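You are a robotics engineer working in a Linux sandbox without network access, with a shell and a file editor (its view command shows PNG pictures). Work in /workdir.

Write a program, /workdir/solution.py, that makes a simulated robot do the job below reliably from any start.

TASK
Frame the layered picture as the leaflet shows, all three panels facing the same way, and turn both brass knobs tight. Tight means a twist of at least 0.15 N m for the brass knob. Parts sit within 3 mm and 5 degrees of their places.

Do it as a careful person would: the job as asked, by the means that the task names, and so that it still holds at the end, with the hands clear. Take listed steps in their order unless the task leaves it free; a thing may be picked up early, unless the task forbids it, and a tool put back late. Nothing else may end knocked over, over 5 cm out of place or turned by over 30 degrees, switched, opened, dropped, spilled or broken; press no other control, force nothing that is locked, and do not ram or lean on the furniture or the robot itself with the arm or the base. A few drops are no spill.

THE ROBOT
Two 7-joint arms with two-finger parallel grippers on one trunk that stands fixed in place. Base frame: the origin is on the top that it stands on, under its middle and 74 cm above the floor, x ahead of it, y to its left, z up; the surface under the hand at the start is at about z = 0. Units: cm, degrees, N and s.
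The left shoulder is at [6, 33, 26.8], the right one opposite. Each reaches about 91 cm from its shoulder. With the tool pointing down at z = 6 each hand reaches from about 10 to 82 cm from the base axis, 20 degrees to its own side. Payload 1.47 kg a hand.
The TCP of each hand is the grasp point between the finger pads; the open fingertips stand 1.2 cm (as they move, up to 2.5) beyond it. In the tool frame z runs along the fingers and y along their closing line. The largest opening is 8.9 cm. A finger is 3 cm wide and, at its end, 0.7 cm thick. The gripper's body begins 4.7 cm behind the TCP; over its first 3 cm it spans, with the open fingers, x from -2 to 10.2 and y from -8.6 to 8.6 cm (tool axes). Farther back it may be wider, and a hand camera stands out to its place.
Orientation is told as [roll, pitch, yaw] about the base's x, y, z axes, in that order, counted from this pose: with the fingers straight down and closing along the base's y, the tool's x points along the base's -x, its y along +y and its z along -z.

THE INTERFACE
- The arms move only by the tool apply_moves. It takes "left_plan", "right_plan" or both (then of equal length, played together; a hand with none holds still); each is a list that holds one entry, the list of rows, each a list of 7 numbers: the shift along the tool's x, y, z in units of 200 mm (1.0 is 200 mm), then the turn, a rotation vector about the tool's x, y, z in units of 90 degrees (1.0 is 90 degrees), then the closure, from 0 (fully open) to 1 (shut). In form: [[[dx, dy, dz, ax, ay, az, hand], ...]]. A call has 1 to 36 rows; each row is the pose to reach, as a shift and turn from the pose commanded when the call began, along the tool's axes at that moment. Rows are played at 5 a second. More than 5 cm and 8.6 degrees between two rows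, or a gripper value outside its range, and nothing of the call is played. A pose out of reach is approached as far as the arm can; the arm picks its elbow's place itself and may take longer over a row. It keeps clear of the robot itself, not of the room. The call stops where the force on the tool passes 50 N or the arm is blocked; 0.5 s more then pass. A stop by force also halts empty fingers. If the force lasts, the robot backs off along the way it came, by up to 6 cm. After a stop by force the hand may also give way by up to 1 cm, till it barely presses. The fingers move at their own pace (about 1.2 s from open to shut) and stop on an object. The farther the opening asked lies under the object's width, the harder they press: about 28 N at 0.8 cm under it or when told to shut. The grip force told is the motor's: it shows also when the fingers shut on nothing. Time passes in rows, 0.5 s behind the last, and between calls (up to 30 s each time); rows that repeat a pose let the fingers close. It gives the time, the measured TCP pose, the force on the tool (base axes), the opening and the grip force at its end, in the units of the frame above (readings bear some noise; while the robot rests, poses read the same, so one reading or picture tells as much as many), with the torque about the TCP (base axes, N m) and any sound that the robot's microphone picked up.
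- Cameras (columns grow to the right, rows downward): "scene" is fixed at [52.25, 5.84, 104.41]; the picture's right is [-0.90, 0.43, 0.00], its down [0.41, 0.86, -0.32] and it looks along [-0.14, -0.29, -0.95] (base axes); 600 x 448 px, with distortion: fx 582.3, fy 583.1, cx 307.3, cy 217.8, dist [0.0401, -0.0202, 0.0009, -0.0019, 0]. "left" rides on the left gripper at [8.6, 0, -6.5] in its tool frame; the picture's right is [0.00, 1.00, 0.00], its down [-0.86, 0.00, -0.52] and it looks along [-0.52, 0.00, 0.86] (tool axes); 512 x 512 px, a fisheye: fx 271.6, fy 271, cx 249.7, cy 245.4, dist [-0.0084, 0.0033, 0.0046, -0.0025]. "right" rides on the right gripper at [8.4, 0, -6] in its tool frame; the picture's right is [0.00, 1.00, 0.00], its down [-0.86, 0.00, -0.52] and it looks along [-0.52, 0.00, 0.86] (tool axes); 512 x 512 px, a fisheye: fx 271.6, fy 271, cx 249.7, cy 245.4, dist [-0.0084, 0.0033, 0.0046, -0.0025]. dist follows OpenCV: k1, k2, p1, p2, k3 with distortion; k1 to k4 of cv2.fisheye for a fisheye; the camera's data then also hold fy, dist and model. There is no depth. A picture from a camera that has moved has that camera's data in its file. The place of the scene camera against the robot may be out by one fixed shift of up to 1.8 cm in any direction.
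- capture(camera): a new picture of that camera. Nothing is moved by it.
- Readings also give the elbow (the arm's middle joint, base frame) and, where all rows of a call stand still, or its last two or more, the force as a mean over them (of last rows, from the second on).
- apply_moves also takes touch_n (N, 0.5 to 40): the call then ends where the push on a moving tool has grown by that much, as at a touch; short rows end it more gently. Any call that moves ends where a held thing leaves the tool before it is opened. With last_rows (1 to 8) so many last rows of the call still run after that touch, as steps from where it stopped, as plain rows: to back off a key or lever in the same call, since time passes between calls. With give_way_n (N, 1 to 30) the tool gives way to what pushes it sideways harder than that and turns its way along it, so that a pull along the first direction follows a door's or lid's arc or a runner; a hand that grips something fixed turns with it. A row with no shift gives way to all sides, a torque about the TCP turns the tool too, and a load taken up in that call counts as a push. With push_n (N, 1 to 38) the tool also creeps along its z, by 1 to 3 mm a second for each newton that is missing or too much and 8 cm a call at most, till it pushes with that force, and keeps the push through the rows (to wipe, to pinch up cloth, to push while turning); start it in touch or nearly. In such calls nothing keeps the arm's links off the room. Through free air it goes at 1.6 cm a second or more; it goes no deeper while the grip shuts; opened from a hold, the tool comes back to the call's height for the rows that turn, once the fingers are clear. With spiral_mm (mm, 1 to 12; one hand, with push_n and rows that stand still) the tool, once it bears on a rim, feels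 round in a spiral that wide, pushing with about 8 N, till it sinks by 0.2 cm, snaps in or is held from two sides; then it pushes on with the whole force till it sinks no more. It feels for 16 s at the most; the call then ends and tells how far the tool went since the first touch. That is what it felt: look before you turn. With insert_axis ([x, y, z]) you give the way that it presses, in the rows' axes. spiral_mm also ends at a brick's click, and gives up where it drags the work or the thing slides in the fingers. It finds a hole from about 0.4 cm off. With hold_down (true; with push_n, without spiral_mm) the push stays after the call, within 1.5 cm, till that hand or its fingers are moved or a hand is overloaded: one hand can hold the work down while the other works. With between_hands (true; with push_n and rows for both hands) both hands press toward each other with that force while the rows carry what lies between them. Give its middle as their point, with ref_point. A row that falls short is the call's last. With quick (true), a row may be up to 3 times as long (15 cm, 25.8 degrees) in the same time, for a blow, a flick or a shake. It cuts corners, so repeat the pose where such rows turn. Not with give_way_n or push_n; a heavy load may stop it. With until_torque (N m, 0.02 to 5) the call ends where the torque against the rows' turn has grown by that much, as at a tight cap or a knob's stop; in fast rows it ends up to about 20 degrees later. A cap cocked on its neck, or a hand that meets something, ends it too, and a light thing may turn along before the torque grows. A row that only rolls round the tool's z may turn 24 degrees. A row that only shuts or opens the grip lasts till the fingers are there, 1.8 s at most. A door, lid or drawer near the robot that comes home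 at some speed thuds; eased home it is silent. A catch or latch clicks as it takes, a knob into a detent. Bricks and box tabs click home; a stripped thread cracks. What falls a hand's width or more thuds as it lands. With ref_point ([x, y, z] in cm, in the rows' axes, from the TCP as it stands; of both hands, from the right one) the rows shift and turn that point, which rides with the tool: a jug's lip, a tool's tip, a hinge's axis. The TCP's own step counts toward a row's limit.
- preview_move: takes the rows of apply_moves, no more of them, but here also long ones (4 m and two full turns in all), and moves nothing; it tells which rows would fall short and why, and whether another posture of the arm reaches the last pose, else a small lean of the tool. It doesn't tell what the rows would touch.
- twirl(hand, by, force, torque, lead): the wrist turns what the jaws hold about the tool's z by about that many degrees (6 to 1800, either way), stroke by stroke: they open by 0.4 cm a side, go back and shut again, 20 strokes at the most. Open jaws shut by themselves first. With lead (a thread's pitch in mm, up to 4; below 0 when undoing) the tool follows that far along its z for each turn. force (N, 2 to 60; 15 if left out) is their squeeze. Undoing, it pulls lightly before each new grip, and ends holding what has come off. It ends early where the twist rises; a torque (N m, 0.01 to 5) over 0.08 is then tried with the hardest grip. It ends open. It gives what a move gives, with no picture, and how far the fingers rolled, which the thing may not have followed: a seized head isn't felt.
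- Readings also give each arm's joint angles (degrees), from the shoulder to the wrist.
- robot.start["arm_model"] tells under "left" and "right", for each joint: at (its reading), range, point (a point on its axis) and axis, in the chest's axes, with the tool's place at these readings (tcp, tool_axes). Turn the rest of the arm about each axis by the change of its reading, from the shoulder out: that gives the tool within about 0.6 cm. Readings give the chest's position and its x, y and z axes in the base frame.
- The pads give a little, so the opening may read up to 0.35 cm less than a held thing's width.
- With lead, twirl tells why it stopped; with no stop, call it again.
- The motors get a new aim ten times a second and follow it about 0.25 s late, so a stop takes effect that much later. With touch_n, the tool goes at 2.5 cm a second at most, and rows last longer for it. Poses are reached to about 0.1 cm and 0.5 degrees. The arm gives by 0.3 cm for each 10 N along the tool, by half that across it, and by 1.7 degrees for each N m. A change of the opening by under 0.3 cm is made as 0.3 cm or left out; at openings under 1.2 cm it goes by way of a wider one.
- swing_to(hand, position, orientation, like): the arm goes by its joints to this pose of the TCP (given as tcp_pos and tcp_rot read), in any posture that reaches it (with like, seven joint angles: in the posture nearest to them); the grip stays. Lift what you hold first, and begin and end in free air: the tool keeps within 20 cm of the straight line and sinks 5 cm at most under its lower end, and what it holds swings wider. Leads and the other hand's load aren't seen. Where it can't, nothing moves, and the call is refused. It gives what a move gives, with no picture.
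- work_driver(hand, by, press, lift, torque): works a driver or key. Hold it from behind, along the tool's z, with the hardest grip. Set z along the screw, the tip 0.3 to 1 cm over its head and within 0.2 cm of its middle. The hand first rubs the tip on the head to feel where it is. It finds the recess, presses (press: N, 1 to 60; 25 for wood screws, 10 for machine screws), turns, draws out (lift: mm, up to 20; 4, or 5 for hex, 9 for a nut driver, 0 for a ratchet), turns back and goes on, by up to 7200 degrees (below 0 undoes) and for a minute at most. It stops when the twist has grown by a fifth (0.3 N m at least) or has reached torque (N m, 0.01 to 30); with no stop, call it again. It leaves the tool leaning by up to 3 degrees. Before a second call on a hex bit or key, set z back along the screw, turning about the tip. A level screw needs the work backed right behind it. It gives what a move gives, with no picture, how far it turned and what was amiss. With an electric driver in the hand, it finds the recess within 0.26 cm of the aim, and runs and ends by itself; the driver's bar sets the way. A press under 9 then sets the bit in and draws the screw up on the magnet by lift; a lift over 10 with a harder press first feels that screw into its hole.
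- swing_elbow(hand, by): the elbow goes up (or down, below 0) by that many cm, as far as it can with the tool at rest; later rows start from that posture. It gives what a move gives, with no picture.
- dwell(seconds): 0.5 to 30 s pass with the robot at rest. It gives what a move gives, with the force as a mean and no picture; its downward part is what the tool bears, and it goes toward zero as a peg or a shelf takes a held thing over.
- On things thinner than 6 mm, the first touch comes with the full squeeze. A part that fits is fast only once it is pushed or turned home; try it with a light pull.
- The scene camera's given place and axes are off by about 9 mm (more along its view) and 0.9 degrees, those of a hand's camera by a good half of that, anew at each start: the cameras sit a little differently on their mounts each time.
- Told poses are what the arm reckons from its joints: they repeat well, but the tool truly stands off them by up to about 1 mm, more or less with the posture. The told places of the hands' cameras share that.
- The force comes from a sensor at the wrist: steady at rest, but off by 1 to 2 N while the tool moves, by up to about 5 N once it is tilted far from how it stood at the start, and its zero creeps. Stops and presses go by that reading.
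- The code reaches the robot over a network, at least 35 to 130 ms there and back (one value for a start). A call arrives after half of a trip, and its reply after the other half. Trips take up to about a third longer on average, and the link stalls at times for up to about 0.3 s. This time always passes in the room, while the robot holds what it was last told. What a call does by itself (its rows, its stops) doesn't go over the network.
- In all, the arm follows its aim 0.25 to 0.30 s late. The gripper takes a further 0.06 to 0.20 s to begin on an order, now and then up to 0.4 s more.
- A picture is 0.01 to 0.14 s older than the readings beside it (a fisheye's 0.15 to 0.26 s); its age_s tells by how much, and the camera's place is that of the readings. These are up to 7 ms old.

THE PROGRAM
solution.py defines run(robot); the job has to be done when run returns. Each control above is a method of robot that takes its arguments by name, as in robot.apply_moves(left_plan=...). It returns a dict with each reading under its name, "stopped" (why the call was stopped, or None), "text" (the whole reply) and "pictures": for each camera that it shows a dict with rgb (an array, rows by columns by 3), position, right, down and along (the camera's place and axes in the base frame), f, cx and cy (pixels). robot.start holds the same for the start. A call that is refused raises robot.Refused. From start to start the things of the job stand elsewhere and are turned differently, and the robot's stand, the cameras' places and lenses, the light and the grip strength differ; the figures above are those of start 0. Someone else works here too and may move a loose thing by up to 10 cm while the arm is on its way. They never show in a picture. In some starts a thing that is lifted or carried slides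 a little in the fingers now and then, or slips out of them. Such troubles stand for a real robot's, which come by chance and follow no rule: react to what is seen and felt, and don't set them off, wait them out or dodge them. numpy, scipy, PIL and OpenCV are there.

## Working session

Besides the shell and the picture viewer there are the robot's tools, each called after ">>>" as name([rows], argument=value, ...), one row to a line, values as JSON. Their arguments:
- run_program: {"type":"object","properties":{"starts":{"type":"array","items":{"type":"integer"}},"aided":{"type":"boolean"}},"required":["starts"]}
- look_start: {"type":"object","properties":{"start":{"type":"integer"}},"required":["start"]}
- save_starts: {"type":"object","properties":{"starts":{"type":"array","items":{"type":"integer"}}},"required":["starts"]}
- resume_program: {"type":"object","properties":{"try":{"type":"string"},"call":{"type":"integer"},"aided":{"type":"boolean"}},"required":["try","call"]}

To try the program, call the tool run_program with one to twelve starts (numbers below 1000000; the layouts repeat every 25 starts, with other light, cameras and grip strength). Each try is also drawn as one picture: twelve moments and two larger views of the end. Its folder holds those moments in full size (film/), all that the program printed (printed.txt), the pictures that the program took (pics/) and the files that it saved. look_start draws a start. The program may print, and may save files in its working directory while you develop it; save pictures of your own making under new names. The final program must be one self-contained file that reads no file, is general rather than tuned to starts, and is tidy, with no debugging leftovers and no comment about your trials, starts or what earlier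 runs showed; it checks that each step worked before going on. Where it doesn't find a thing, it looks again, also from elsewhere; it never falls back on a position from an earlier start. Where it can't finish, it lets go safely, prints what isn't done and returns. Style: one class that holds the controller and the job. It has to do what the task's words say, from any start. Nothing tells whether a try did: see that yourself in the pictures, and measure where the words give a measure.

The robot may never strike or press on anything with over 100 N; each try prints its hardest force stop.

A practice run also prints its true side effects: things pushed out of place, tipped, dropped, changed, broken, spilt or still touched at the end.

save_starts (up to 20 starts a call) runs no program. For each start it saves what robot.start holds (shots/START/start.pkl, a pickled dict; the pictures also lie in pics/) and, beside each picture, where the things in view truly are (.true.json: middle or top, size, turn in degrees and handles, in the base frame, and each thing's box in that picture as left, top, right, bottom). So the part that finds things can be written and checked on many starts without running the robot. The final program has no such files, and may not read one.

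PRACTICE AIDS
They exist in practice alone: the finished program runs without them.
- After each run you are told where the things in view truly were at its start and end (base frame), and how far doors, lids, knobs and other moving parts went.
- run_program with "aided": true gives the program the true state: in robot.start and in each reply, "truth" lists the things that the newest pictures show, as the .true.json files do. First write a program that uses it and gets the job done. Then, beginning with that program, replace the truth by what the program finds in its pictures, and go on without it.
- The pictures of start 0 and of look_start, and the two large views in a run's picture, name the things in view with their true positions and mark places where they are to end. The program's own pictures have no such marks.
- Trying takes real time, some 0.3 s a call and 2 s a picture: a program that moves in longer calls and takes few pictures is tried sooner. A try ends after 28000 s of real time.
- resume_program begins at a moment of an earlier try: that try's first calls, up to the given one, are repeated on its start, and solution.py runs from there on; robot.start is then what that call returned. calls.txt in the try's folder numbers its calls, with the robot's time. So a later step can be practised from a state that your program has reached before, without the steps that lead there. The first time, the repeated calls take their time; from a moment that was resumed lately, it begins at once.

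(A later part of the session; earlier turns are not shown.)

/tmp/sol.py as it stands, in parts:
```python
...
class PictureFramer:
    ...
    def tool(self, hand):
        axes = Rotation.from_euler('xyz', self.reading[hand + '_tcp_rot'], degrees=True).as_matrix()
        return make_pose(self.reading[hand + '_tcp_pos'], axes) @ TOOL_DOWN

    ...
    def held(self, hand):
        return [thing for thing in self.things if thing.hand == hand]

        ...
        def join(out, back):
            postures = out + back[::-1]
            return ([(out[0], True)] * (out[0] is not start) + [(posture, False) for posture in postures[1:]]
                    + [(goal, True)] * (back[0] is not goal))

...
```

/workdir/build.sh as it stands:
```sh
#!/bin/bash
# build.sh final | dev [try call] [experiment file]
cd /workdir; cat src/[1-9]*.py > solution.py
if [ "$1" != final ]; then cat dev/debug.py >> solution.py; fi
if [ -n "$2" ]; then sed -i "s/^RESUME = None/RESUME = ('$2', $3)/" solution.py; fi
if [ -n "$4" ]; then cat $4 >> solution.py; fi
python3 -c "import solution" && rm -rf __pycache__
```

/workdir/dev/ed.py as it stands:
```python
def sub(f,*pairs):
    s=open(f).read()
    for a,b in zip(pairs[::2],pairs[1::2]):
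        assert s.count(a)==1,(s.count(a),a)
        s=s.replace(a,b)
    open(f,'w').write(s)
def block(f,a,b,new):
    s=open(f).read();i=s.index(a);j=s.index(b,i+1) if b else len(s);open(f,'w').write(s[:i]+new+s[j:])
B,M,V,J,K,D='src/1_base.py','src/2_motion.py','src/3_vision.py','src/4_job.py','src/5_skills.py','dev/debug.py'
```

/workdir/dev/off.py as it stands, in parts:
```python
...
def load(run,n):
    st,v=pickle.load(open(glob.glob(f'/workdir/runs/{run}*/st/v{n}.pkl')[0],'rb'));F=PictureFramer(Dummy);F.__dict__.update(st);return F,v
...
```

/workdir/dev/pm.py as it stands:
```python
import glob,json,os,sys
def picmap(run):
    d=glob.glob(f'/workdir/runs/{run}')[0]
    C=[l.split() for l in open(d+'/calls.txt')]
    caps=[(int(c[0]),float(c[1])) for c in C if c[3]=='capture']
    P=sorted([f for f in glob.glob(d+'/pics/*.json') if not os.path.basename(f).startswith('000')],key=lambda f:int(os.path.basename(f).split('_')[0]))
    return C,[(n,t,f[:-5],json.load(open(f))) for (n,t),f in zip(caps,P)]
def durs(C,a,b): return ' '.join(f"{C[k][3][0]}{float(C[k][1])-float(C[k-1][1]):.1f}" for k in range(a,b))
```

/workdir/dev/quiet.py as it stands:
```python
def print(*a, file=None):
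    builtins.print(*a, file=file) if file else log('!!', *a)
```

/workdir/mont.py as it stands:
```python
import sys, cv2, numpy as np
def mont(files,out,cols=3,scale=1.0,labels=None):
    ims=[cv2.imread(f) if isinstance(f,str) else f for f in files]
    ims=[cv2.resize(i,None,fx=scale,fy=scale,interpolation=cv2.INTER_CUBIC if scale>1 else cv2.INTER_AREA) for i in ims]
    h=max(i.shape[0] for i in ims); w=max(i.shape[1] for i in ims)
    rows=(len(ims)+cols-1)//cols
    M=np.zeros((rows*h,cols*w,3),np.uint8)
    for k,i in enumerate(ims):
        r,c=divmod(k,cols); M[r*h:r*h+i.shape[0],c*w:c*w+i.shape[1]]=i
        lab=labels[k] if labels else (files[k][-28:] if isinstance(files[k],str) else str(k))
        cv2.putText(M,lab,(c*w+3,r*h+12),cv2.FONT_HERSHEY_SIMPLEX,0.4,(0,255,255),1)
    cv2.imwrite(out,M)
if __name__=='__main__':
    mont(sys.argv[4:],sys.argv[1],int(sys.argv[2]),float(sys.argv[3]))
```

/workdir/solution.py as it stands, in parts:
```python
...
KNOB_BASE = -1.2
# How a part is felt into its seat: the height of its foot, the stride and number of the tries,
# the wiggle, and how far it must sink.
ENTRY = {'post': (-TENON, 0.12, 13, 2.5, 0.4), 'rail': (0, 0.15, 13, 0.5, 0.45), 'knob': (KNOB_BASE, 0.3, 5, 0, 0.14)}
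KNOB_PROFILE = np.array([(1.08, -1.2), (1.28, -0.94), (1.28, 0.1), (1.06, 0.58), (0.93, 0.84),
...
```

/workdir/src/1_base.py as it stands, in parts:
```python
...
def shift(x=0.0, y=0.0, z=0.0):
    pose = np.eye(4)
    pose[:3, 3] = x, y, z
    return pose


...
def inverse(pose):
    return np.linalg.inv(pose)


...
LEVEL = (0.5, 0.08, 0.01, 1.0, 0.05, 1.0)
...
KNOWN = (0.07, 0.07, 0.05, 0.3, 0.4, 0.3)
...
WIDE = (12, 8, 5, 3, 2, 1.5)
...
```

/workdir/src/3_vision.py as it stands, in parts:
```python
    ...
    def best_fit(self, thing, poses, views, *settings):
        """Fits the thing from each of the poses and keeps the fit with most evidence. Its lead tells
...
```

```bash
cd /workdir && python3 - <<'E'
exec(open('dev/pm.py').read())
from mont import mont
for d in sorted(glob.glob('runs/043*'))+['runs/041_start904']:
    C,P=picmap(os.path.basename(d))
    for i,(a,b) in enumerate(zip(P,P[1:])):
        if 27<a[3]['position'][2]<29 and 31<P[i-1][3]['position'][2]<33 and abs(a[3]['position'][0]-P[i-1][3]['position'][0])<.6 and a[1]>550:
            print(d[-3:],a[0],i,a[3]['position'][2],b[0]-a[0],durs(C,a[0],min(b[0],a[0]+(40 if b[0]-a[0]<50 else 10))))
            if d[-3:]=='949': last=i
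C,P=picmap('043_start949')
mont([p[2]+'.png' for p in P[last-1:last+5]],'v/a.png',3,1)
E
```

```text
926 456 84 27.76 10 a1.9 a1.0 a2.6 a1.4 a2.4 a1.2 a1.2 s2.4 d1.0 c0.1
926 492 91 27.86 102 a1.3 a1.2 a2.3 a0.9 a1.3 a1.4 a1.0 a2.3 a0.7 a1.3
926 623 98 27.85 107 a1.2 a1.1 a0.8 a0.8 a0.8 a0.8 a2.2 a0.8 a1.4 a1.4
928 324 59 27.78 103 a1.6 a1.2 a2.4 a0.9 a1.4 a1.8 a1.3 a2.0 a0.9 a1.2
928 454 66 27.87 103 a1.8 a1.0 a2.4 a0.8 a1.4 a1.6 a1.2 a2.1 a0.9 a1.3
930 317 54 28.1 10 a3.1 a1.0 a2.7 a1.5 a2.2 a1.2 a1.3 s2.9 d1.1 c0.1
930 385 66 27.96 101 a1.8 a1.1 a0.8 a0.9 a0.9 a2.3 a0.9 a1.4 a1.9 a1.3
930 513 73 27.82 100 a1.2 a1.1 a0.9 a0.8 a2.3 a0.9 a1.4 a1.5 a1.2 a2.3
934 355 65 27.96 5 a2.6 s3.1 a1.6 d1.0 c0.1
934 388 71 27.98 106 a1.6 a1.0 a0.9 a0.8 a0.8 a0.8 a2.4 a0.7 a1.4 a1.4
934 523 78 27.99 97 a1.5 a1.0 a2.3 a0.8 a1.3 a1.8 a1.1 a2.0 a0.8 a1.7
935 324 59 27.87 102 a2.0 a1.0 a2.4 a0.8 a1.4 a1.4 a1.2 a2.0 a0.9 a1.7
935 451 66 28.01 102 a1.7 a1.0 a2.5 a0.8 a1.3 a1.4 a1.2 a2.1 a0.8 a1.7
938 335 61 27.77 10 a1.6 a1.1 a2.7 a1.6 a2.2 a1.2 a1.3 s2.3 d1.1 c0.1
938 402 72 27.87 106 a1.6 a1.1 a0.8 a1.0 a0.8 a0.9 a2.4 a0.8 a1.4 a1.9
938 535 79 27.88 104 a1.6 a1.0 a0.9 a0.8 a2.5 a1.0 a1.5 a1.5 a1.2 a2.0
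940 329 61 27.77 11 a3.1 a1.1 a0.8 a2.6 a1.6 a2.3 a1.1 a1.2 s2.2 d1.1 c0.1
940 380 70 27.92 103 a1.5 a1.0 a2.3 a0.7 a1.3 a1.4 a1.2 a2.0 a0.8 a1.6
940 512 77 27.94 107 a1.7 a1.0 a0.8 a0.8 a0.8 a0.7 a2.4 a0.9 a1.3 a1.7
941 327 61 27.87 104 a1.7 a1.0 a1.0 a2.1 a0.8 a1.4 a1.4 a1.3 a2.0 a0.8
941 496 74 28.02 107 a1.6 a1.0 a0.8 a0.8 a0.9 a0.8 a2.4 a0.8 a1.4 a1.8
943 420 76 27.95 97 a1.5 a1.0 a2.5 a0.9 a1.3 a1.4 a1.2 a2.1 a0.8 a2.3
943 558 87 27.94 97 a1.5 a1.0 a2.6 a0.8 a1.4 a1.4 a1.6 a2.1 a0.8 a1.7
946 326 61 27.68 14 a2.1 a1.1 a0.9 a0.8 a0.8 a0.9 a2.6 a1.6 a2.2 a1.2 a1.4 s2.2 d1.1 c0.0
946 502 93 27.93 107 a1.4 a1.0 a0.8 a0.8 a0.9 a0.8 a2.5 a0.8 a0.9 a1.8
946 644 100 27.87 98 a1.6 a1.0 a1.9 a0.8 a1.4 a1.4 a1.2 a2.0 a0.8 a2.2
949 312 59 27.7 11 a2.2 a1.0 a0.8 a2.6 a1.6 a2.2 a1.2 a1.2 s1.8 d1.0 c0.1
949 426 78 27.9 31 a1.5 a1.0 a1.3 a0.8 a1.0 a0.8 a0.8 a0.8 a0.8 a1.7 a0.7 a1.3 a0.8 a1.5 a0.8 a1.2 a0.8 a0.8 a1.7 a0.7 a1.2 a0.8 a0.8 a1.3 a0.8 a0.8 a2.5 s1.1 a1.0 d1.0 c0.1
949 507 88 28.44 31 a1.5 a1.0 a0.9 a0.8 a0.8 a0.8 a1.4 a0.8 a1.4 a1.3 a0.8 a1.2 a0.8 a0.8 a0.8 a0.8 a1.2 a0.8 a1.2 a0.8 a1.2 a0.8 a1.2 a1.3 a0.8 a0.8 a1.6 s1.9 a1.0 d1.1 c0.0
949 677 120 28.12 32 a1.6 a1.0 a0.8 a0.8 a0.8 a1.3 a0.9 a1.3 a1.2 a0.8 a1.2 a0.8 a0.8 a0.8 a0.8 a1.3 a0.8 a1.2 a0.8 a0.8 a1.2 a0.8 a1.2 a0.8 a1.4 a0.8 a0.8 a2.0 s1.1 a1.0 d1.1 c0.1
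904 388 73 27.69 10 a1.6 a1.1 a2.5 a1.6 a2.3 a1.1 a1.2 s1.8 d1.1 c0.0
904 456 84 27.91 78 a1.0 a1.4 a0.7 a0.8 a0.8 a2.0 a0.8 a1.1 a2.1 a0.7
904 566 90 27.79 103 a1.1 a1.0 a2.5 a0.8 a1.3 a1.4 a1.2 a1.9 a0.8 a1.2
904 703 98 27.96 104 a1.2 a1.0 a0.7 a2.2 a0.8 a1.3 a1.8 a1.0 a2.1 a0.8
```

View /workdir/v/a.png

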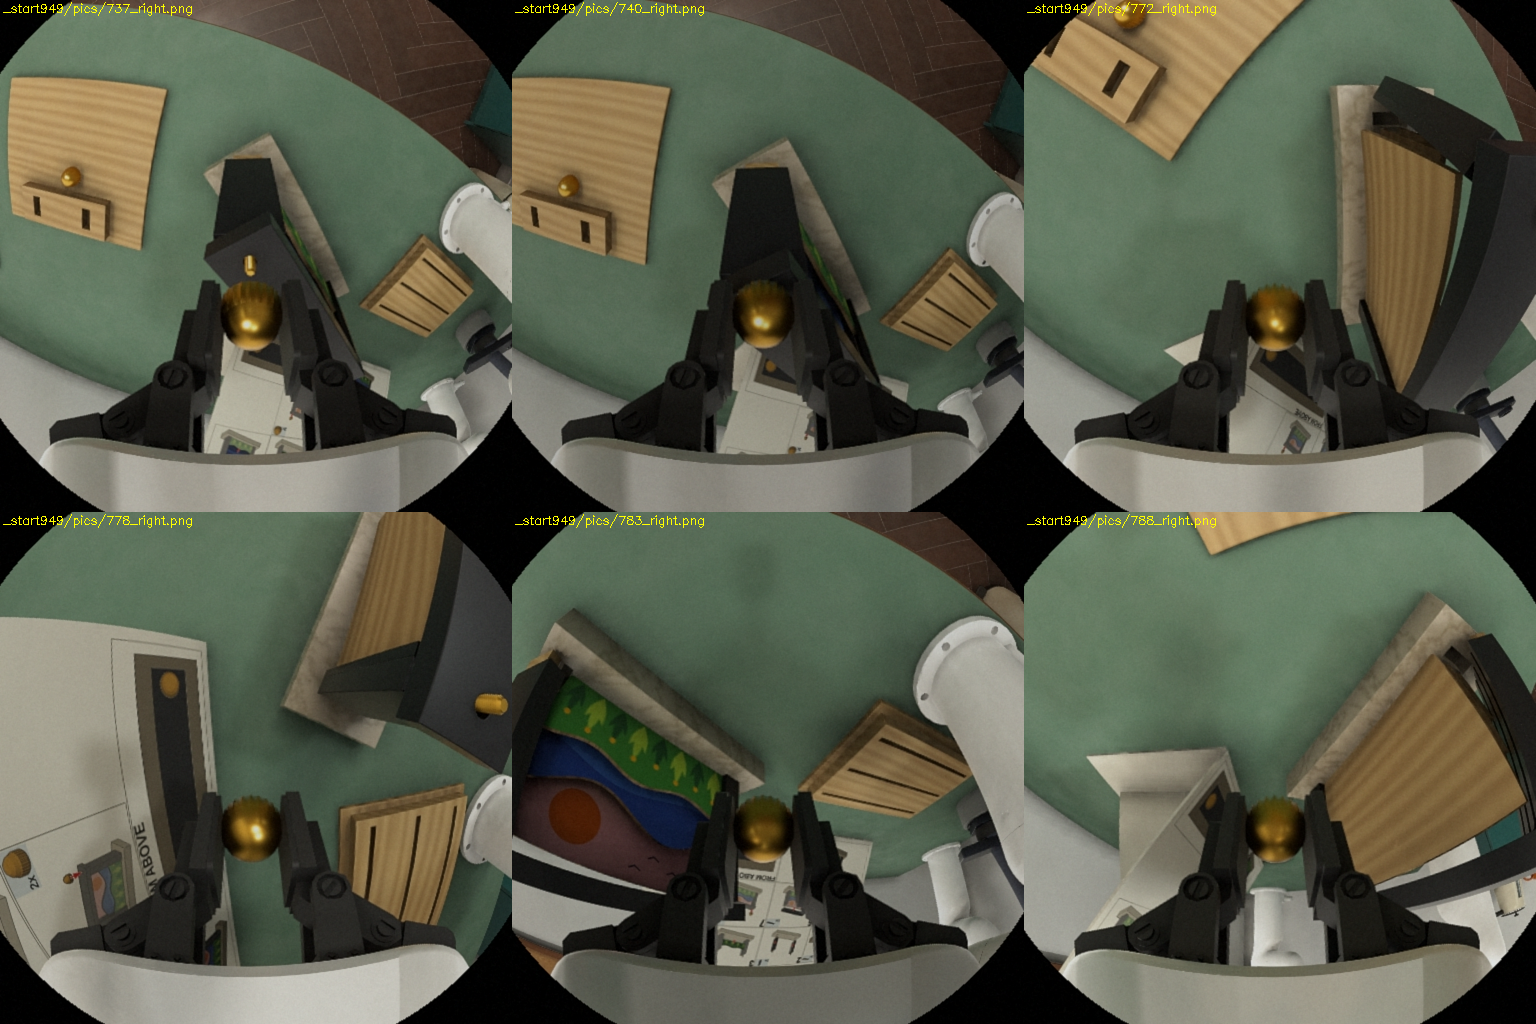

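View /workdir/runs/043_start944/film.png

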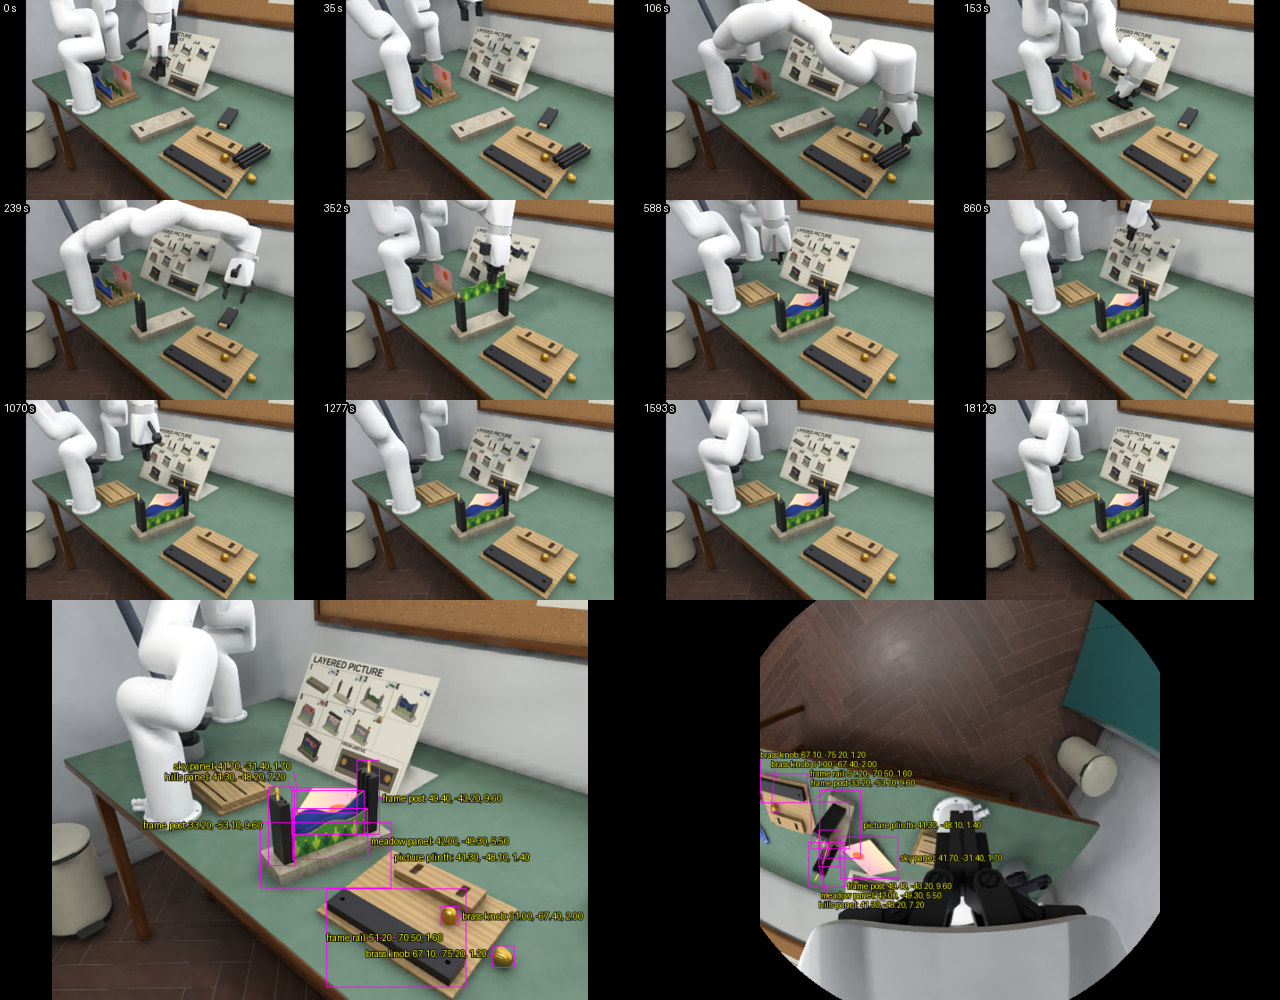

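```bash
cd /workdir && python3 - <<'E'
exec(open('dev/pm.py').read())
from mont import mont
import cv2
C,P=picmap('043_start949')
for i in range(59,82): print(i,P[i][0],P[i][1],P[i][3]['position'],durs(C,P[i][0],P[i+1][0]-2)[:110])
C2,P2=picmap('041_start904')
print(durs(C2,P2[84][0],P2[85][0]))
def crop(f): return cv2.resize(cv2.imread(f+'.png')[200:371,165:336],None,fx=3,fy=3,interpolation=cv2.INTER_CUBIC)
mont([crop(P[77][2]),crop(P[78][2]),P[79][2]+'.png',crop(P[87][2]),crop(P2[84][2]),crop(P2[90][2])],'v/a.png',3,1)
E
```

```text
59 312 550.8 [36.57, -51.04, 27.7] a2.2 a1.0 a0.8 a2.6 a1.6 a2.2 a1.2 a1.2 s1.8
60 323 566.5 [35.39, -51.39, 34.08] s2.3 a1.0
61 327 570.9 [39.2, -32.18, 32.51] a2.1 s2.5
62 331 576.6 [69.56, -70.11, 16.05] s1.3 a1.0
63 335 580.0 [80.5, -63.27, 16.36] a1.6 s3.8 a1.0
64 340 587.5 [65.52, -61.64, 11.93] a1.9 s1.1
65 344 591.6 [70.33, -57.81, 12.81] a14.0 a1.4 s1.8 s1.5 a1.4
66 351 612.8 [67.06, -69.99, 16.99] a1.0 a3.6 a1.4 a1.0 a3.2 a1.8 s4.1
67 360 630.0 [64.44, -42.86, 16.45] a5.3 a2.5 a1.2 a1.2 s2.1 a1.0
68 368 644.4 [61.56, -41.35, 15.6] a1.7 s1.5 a0.9
69 373 649.7 [49.25, -48.12, 11.48] a2.2 s4.1 a1.2
70 378 658.3 [45.13, -31.83, 11.41] a2.6 s1.8 a1.8
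71 383 665.6 [65.97, -31.94, 11.44] a31.2 s2.8 a1.8
72 388 702.5 [48.78, -34.07, 16.3] a0.9 a3.6 a1.4 a1.0 a3.2 s2.4 a1.2
73 397 717.4 [55.93, -45.81, 17.16] a5.5 a1.8 a1.2 a1.2 a2.0 s1.4 a1.0
74 406 732.6 [60.34, -33.37, 16.61] a1.6 s1.5
75 410 736.8 [50.68, -42.23, 16.21] s5.2 a1.0
76 414 744.1 [63.21, -33.82, 16.39] a0.9 a3.8 a1.4 a1.0 a3.2 s3.8 a1.0
77 423 760.4 [33.25, -60.09, 31.93] a1.9
78 426 763.4 [33.27, -59.95, 27.9] a1.5 a1.0 a1.3 a0.8 a1.0 a0.8 a0.8 a0.8 a0.8 a1.7 a0.7 a1.3 a0.8 a1.5 a0.8 a1.2 a0.8 a0.8 a1.7 a0.7 a1.2 a0.8 
79 457 795.6 [45.86, -53.41, 23.9] a1.7 s1.9 a1.2
80 462 801.5 [40.47, -28.54, 23.82] a8.9 s2.4 a1.8
81 467 815.8 [17.66, -52.29, 18.99] a12.1 s2.6 a1.8
a1.0 a1.4 a0.7 a0.8 a0.8 a2.0 a0.8 a1.1 a2.1 a0.7 a1.2 a0.8 a0.8 a1.5 a2.0 a0.8 a1.2 a2.0 a0.7 a1.2 a0.8 a0.8 a0.8 a1.4 a0.8 a1.4 a0.8 a0.7 a1.8 a0.8 a1.2 a0.8 a0.8 a1.9 a0.8 a1.3 a0.8 a0.8 a0.8 a0.8 a1.2 a0.8 a1.3 a0.9 a0.7 a0.8 a0.8 a2.2 a0.8 a1.4 a0.8 a0.7 a0.8 a1.4 a0.7 a1.4 a1.6 a0.8 a0.7 a0.8 a1.3 a0.8 a1.4 a0.8 a1.2 a0.8 a1.4 a0.9 a0.8 a0.8 a1.3 a0.8 a0.8 a1.5 s2.7 a1.2 d1.1 c0.0
```

View /workdir/v/a.png

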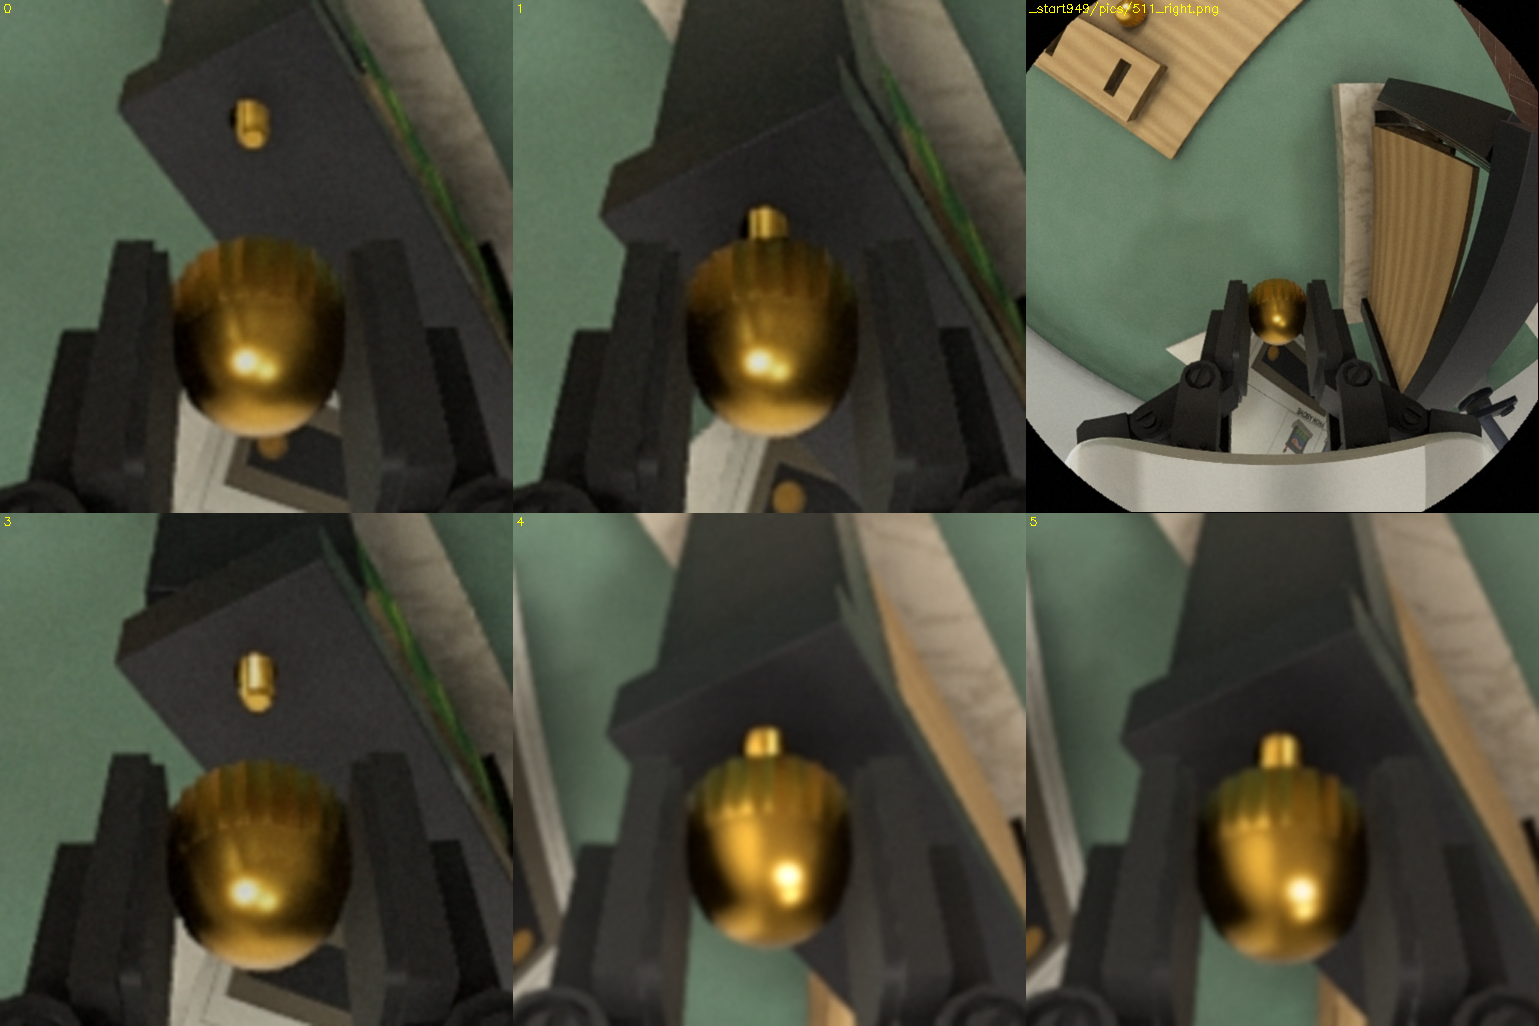

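```bash
cd /workdir && cat > t.py <<'E'
exec(open('dev/off.py').read());exec(open('dev/pm.py').read())
import re
def test(F,v,t):
    b=t.pose
    near=F.best_fit(t,[b],[v],(5,3,2,1.5),np.minimum(LEVEL,KNOWN))
    lev=F.best_fit(t,[b@shift(x) for x in np.arange(-1.5,1.6,.25)],[v],(8,5,3,2,1.5),LEVEL)
    far=F.best_fit(t,[v.tool@shift(x,0,z)@inverse(v.tool)@b for x in (-.8,-.4,0,.4,.8) for z in (0,.4,.8)],[v],(5,3,2,1.5),(.5,.08,.5,1,.05,1))
    t.pose=b
    d=lambda f:(inverse(v.tool)@(f.pose-b))[[0,2],3]
    return f'n{near.match:.2f} L{lev.match:.2f}{d(lev)[0]:+.2f} F{far.match:.2f}{d(far)}g{far.evidence-near.evidence:.1f}'
for d in sorted(glob.glob('runs/'+sys.argv[1])):
    on=False;out=[]
    for l in open(d+'/log.txt'):
        if re.match(r' #\d+ (put|pick|examine)',l): on='put knob final=True' in l
        m=re.match(r'  #(\d+) refresh knob.*?(err\[(.*?)\].*)?$',l)
        if on and m and os.path.exists(d+f'/st/v{m[1]}.pkl') and len(out)<4:
            F,v=load(os.path.basename(d),m[1]);t=F.held(v.hand)[0];out.append(test(F,v,t)+(f' ez{m[3].split()[2]}' if m[3] else ''))
    if out: print(d[5:8],d[-3:],' | '.join(out),flush=True)
if len(sys.argv)>2:
  for run,ref,ks in (('043_start949',87,(77,78,88)),('041_start904',89,(83,84,90))):
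    C,P=picmap(run);F,v=load('039_start800',432);t=F.held('right')[0] if F.held('right') else F.held('left')[0];F.things=[t]
    def use(k):
        v.lens=dict(P[k][3],rgb=cv2.imread(P[k][2]+'.png')[:,:,::-1].copy());v.light=None
    use(ref);print(F.best_fit(t,[v.tool@shift(x,y,z)@inverse(v.tool)@t.pose for x in (-.8,0,.8) for y in(-.6,0,.6) for z in (-.6,0,.6)],[v],WIDE,(1,1,1,.01,.01,.01)).match)
    for k in ks: use(k);print(run,k,test(F,v,t))
E
(OMP_NUM_THREADS=1 timeout 150 python3 t.py '03[3-5]_*' > /tmp/o1 2>&1 & OMP_NUM_THREADS=1 timeout 150 python3 t.py '039_*' x > /tmp/o2 2>&1; wait); cat /tmp/o1 /tmp/o2 | sed -E 's/ +/ /g; s/0\././g' | tail -52
```

```text
033 500 n.58 L.59-.03 F.66[ .07 -.11]g.9 ez-.1 | n.55 L.56-.00 F.61[ .1 -.11]g.7 ez-.11 | n.56 L.57-.02 F.53[-.18 .16]g-.3 ez-.02 | n.48 L.54-.05 F.60[ .08 -.12]g1.3 ez.04
033 501 n.56 L.57-.02 F.63[-.18 .23]g.9 ez-.03 | n.55 L.52+.00 F.58[ .07 -.09]g.4 ez-.02 | n.64 L.68-.04 F.75[-.2 .22]g1.4 ez.04 | n.60 L.62-.02 F.67[ .08 -.1 ]g.8 ez-.04
033 503 n.55 L.58-.11 F.59[-.37 .32]g.6 ez-.11 | n.57 L.56-.01 F.65[ .13 -.14]g1.0 ez-.15 | n.57 L.56+.05 F.74[ .18 -.15]g1.9 ez-.09 | n.56 L.57-.02 F.66[ .13 -.13]g1.2 ez-.05
033 506 n.56 L.56-.02 F.61[ .09 -.14]g.6 ez-.12 | n.55 L.55-.01 F.63[ .11 -.15]g1.0 ez-.08 | n.56 L.56+.04 F.55[ .05 -.01]g-.1 ez.01 | n.56 L.59-.00 F.56[-.04 .04]g-.1 ez-.03
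033 510 n.45 L.45-.00 F.46[ .01 -.02]g.1 ez.01 | n.43 L.45-.01 F.41[ . -.02]g-.3 ez-.05 | n.35 L.37+.01 F.47[-.18 .25]g1.4 ez-.09 | n.37 L.40-.00 F.47[-.16 .21]g1.1 ez-.07
033 512 n.63 L.63+.02 F.67[-.13 .19]g.6 ez-.01 | n.63 L.65-.01 F.64[ .03 -.05]g.0 ez.03 | n.22 L.60+.26 F.66[.13 .14]g5.0 ez.26 | n.56 L.57+.03 F.66[-.11 .18]g1.2 ez-.04
033 516 n.46 L.49+.08 F.54[-.01 .1 ]g.9 ez-.02 | n.46 L.46+.02 F.52[-.08 .1 ]g.7 ez. | n.51 L.52-.04 F.53[-.14 .13]g.3 ez-.05 | n.57 L.58-.04 F.66[ .06 -.11]g1.0 ez.01
033 517 n.73 L.74-.03 F.74[-.01 -.02]g.1 ez.08 | n.70 L.71+.01 F.71[ .04 -.03]g-.1 ez.04 | n.58 L.59-.02 F.60[ .05 -.08]g.2 ez.01 | n.52 L.53+.00 F.56[ .07 -.07]g.4 ez.04
033 519 n.60 L.59+.08 F.61[.03 .06]g.1 ez.16 | n.65 L.66+.01 F.67[-.03 .04]g.2 ez.06 | n.60 L.60+.06 F.70[ .15 -.1 ]g1.1 ez.01 | n.51 L.49+.03 F.52[ .04 -.01]g.1 ez.03
033 521 n.57 L.57-.02 F.61[ .06 -.1 ]g.6 ez-.05 | n.38 L.45-.07 F.47[-.22 .13]g1.0 ez-.08 | n.36 L.49-.14 F.56[-.52 .54]g2.5 ez-.16 | n.44 L.49-.08 F.60[ .14 -.2 ]g1.8 ez-.22
033 522 n.56 L.58-.02 F.75[-.18 .18]g2.2 ez-.05 | n.47 L.52-.10 F.61[-.2 .21]g1.6 ez-.1 | n.51 L.50-.02 F.58[ .08 -.11]g.8 ez-.09 | n.46 L.46+.01 F.46[. .]g-.0 ez-.1
033 524 n.61 L.63+.00 F.65[-.2 .29]g.4 ez-.01 | n.59 L.60-.00 F.64[ .1 -.11]g.5 ez-.02 | n.49 L.50+.02 F.52[-.11 .16]g.3 ez.03 | n.52 L.55-.02 F.55[ . -.02]g.3 ez-.01
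035 602 n.51 L.52-.03 F.75[ .13 -.2 ]g2.7 | n.42 L.46-.01 F.63[ .15 -.19]g2.4 | n.46 L.46+.01 F.62[ .16 -.15]g1.9 | n.51 L.52+.02 F.61[ .13 -.13]g1.1
035 604 n.60 L.61+.05 F.73[ .17 -.14]g1.5 | n.59 L.58-.00 F.66[ .11 -.11]g.8 | n.55 L.56+.02 F.58[ .11 -.1 ]g.3 | n.48 L.52+.02 F.51[-.07 .1 ]g.4
035 607 n.51 L.54-.04 F.58[-.29 .33]g.9 | n.39 L.42-.04 F.51[-.34 .41]g1.6 | n.59 L.57-.01 F.72[ .15 -.16]g1.5 | n.52 L.54-.00 F.63[ .12 -.14]g1.3
035 608 n.70 L.71+.06 F.72[ .11 -.05]g.2 | n.65 L.65-.01 F.66[ .01 -.02]g.1 | n.48 L.49-.00 F.54[-.19 .25]g.6 | n.32 L.36-.05 F.39[ .08 -.12]g.8
035 609 n.56 L.61-.09 F.75[ .05 -.16]g2.1 | n.57 L.60-.05 F.65[ .07 -.11]g.9 | n.50 L.51+.02 F.51[ .02 -.01]g.1 | n.45 L.46+.00 F.44[ .02 -.02]g-.1
035 611 n.68 L.68+.01 F.76[ .1 -.1]g.9 | n.68 L.68+.01 F.73[ .09 -.08]g.6 | n.71 L.73-.02 F.72[-.37 .48]g.4 | n.67 L.67-.01 F.66[-.01 . ]g-.0
035 613 n.59 L.57-.02 F.63[ .04 -.08]g.5 | n.57 L.58-.02 F.59[ .04 -.08]g.2 | n.49 L.49+.01 F.54[ .08 -.08]g.5 | n.49 L.50-.00 F.52[ .05 -.05]g.4
035 614 n.68 L.68+.03 F.72[ .09 -.06]g.5 | n.68 L.68+.00 F.73[ .05 -.04]g.5 | n.65 L.65+.04 F.69[ .11 -.08]g.5 | n.63 L.64+.01 F.63[ .03 -.02]g.1
035 615 n.48 L.49-.02 F.59[ .17 -.23]g1.3 | n.47 L.48-.05 F.58[-.23 .3 ]g1.3 | n.69 L.70+.00 F.72[ .05 -.05]g.1 | n.70 L.71+.00 F.72[ .05 -.05]g.5
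035 618 n.48 L.66+.15 F.66[-.18 .4 ]g2.2 | n.54 L.54+.01 F.57[-.07 .07]g.4 | n.67 L.64+.02 F.72[ .09 -.08]g.7 | n.58 L.57+.00 F.60[ .07 -.06]g.3
035 623 n.60 L.60+.03 F.67[ .11 -.09]g.8 | n.13 L.39+.26 F.60[.08 .22]g5.4 | n.53 L.52-.03 F.62[ .07 -.1 ]g1.0 | n.57 L.58-.01 F.62[ .08 -.09]g.5
039 800 n.66 L.67+.10 F.68[ .12 -.02]g.3 ez.03 | n.65 L.65+.01 F.66[ .03 -.02]g.1 ez.09 | n.58 L.60-.00 F.76[ .12 -.15]g2.0 ez-.04 | n.53 L.55-.05 F.69[ .1 -.13]g1.8 ez-.03
039 801 n.12 L.34+.46 F.71[-.22 .99]g6.9 ez.65 | n.57 L.56+.02 F.61[-.21 .31]g.4 ez.01 | n.47 L.50-.01 F.52[-.22 .31]g.6 ez-.03 | n.70 L.71+.03 F.73[ .08 -.07]g.3 ez.03
039 803 n.67 L.68-.05 F.74[ .04 -.09]g.8 ez.01 | n.61 L.61-.01 F.68[ .09 -.1 ]g.8 ez-.04 | n.48 L.49-.06 F.68[ .08 -.15]g2.3 ez-.02 | n.52 L.52-.05 F.66[ .11 -.14]g1.8 ez-.07
039 805 n.39 L.40+.00 F.41[-.03 .03]g.2 ez.03 | n.36 L.37-.02 F.37[-.62 .72]g.0 ez.06 | n.64 L.66+.05 F.69[-.02 .07]g.5 ez.09 | n.63 L.64-.00 F.65[ .04 -.04]g.2 ez.13
039 806 n.47 L.51+.01 F.65[-.16 .18]g2.3 ez-.14 | n.46 L.46-.00 F.58[-.21 .24]g1.5 ez-.11 | n.61 L.61-.02 F.50[ .01 -.01]g-1.3 ez-. | n.62 L.62+.01 F.63[ .05 -.04]g.1 ez.03
039 810 n.43 L.47+.05 F.46[ .07 -.02]g.3 ez-.01 | n.49 L.49-.01 F.48[ .02 -.03]g-.1 ez-.03 | n.50 L.50+.03 F.49[.02 .02]g-.1 ez-.02 | n.50 L.51-.02 F.53[-.21 .27]g.3 ez-.05
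039 812 n.65 L.65-.02 F.64[-.06 .06]g-.1 ez-.02 | n.66 L.67-.02 F.72[ .07 -.09]g.6 ez.01 | n.67 L.67+.06 F.65[ .09 -.02]g-.3 ez.06 | n.54 L.56-.01 F.55[ .02 -.03]g.0 ez.08
039 816 n.46 L.46+.01 F.47[-.03 .04]g.1 ez-.05 | n.41 L.41-.01 F.45[-.24 .31]g.5 ez-.03 | n.55 L.58+.02 F.61[ .1 -.09]g.8 ez.05 | n.63 L.65-.02 F.65[ .02 -.04]g.3 ez.01
039 817 n.63 L.67-.02 F.68[-.16 .19]g.7 ez-.01 | n.67 L.69-.01 F.70[ .07 -.09]g.4 ez-.03 | n.66 L.66+.03 F.69[ .08 -.05]g.4 ez.01 | n.59 L.61+.00 F.62[ .08 -.08]g.3 ez.01
039 819 n.60 L.59-.01 F.69[ .14 -.16]g1.1 ez-.01 | n.56 L.60-.04 F.59[ .08 -.11]g.4 ez-.02 | n.64 L.64-.02 F.73[ .1 -.14]g1.1 ez. | n.69 L.69-.01 F.72[ .06 -.08]g.4 ez.02
039 821 n.52 L.53-.01 F.65[ .13 -.16]g1.5 ez-.04 | n.44 L.47-.07 F.52[ .09 -.14]g.9 ez-.1 | n.61 L.63-.06 F.66[ .06 -.14]g.6 ez-.07 | n.50 L.57-.07 F.69[ .13 -.17]g2.0 ez-.11
.5946504566825307
043_start949 77 n.20 L.38+.21 F.58[-.55 .96]g4.4
043_start949 78 n.21 L.32+.46 F.51[-.2 .51]g3.4
043_start949 88 n.53 L.53-.00 F.55[-.07 .07]g.3
.5802716201585355
041_start904 83 n.53 L.55+.06 F.52[.02 .03]g-.0
041_start904 84 n.13 L.39+.24 F.55[.01 .25]g4.8
041_start904 90 n.43 L.49+.00 F.46[ .04 -.05]g.3
```

```bash
cd /workdir && cp -r src /tmp/src_043 && python3 - <<'E'
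exec(open('/workdir/dev/ed.py').read())
sub(B,"'knob': (KNOB_BASE, 0.3, 5, 0, 0.14)","'knob': (KNOB_BASE, 0, 1, 0, 0.14)",
"# the wiggle, and how far it must sink.\n",
"# the wiggle, and how far it must sink. A knob gets one try: if it has slid down in the fingers, it is\n# on its stud sooner than expected, and would drag the post aside.\n")
E
./build.sh final && diff runs/043_start949/solution.py solution.py; grep -c -i -E "pickle|truth|open\(" solution.py
```

```text
330,331c330,332
< # the wiggle, and how far it must sink.
< ENTRY = {'post': (-TENON, 0.12, 13, 2.5, 0.4), 'rail': (0, 0.15, 13, 0.5, 0.45), 'knob': (KNOB_BASE, 0.3, 5, 0, 0.14)}
---
> # the wiggle, and how far it must sink. A knob gets one try: if it has slid down in the fingers, it is
> # on its stud sooner than expected, and would drag the post aside.
> ENTRY = {'post': (-TENON, 0.12, 13, 2.5, 0.4), 'rail': (0, 0.15, 13, 0.5, 0.45), 'knob': (KNOB_BASE, 0, 1, 0, 0.14)}
0
```

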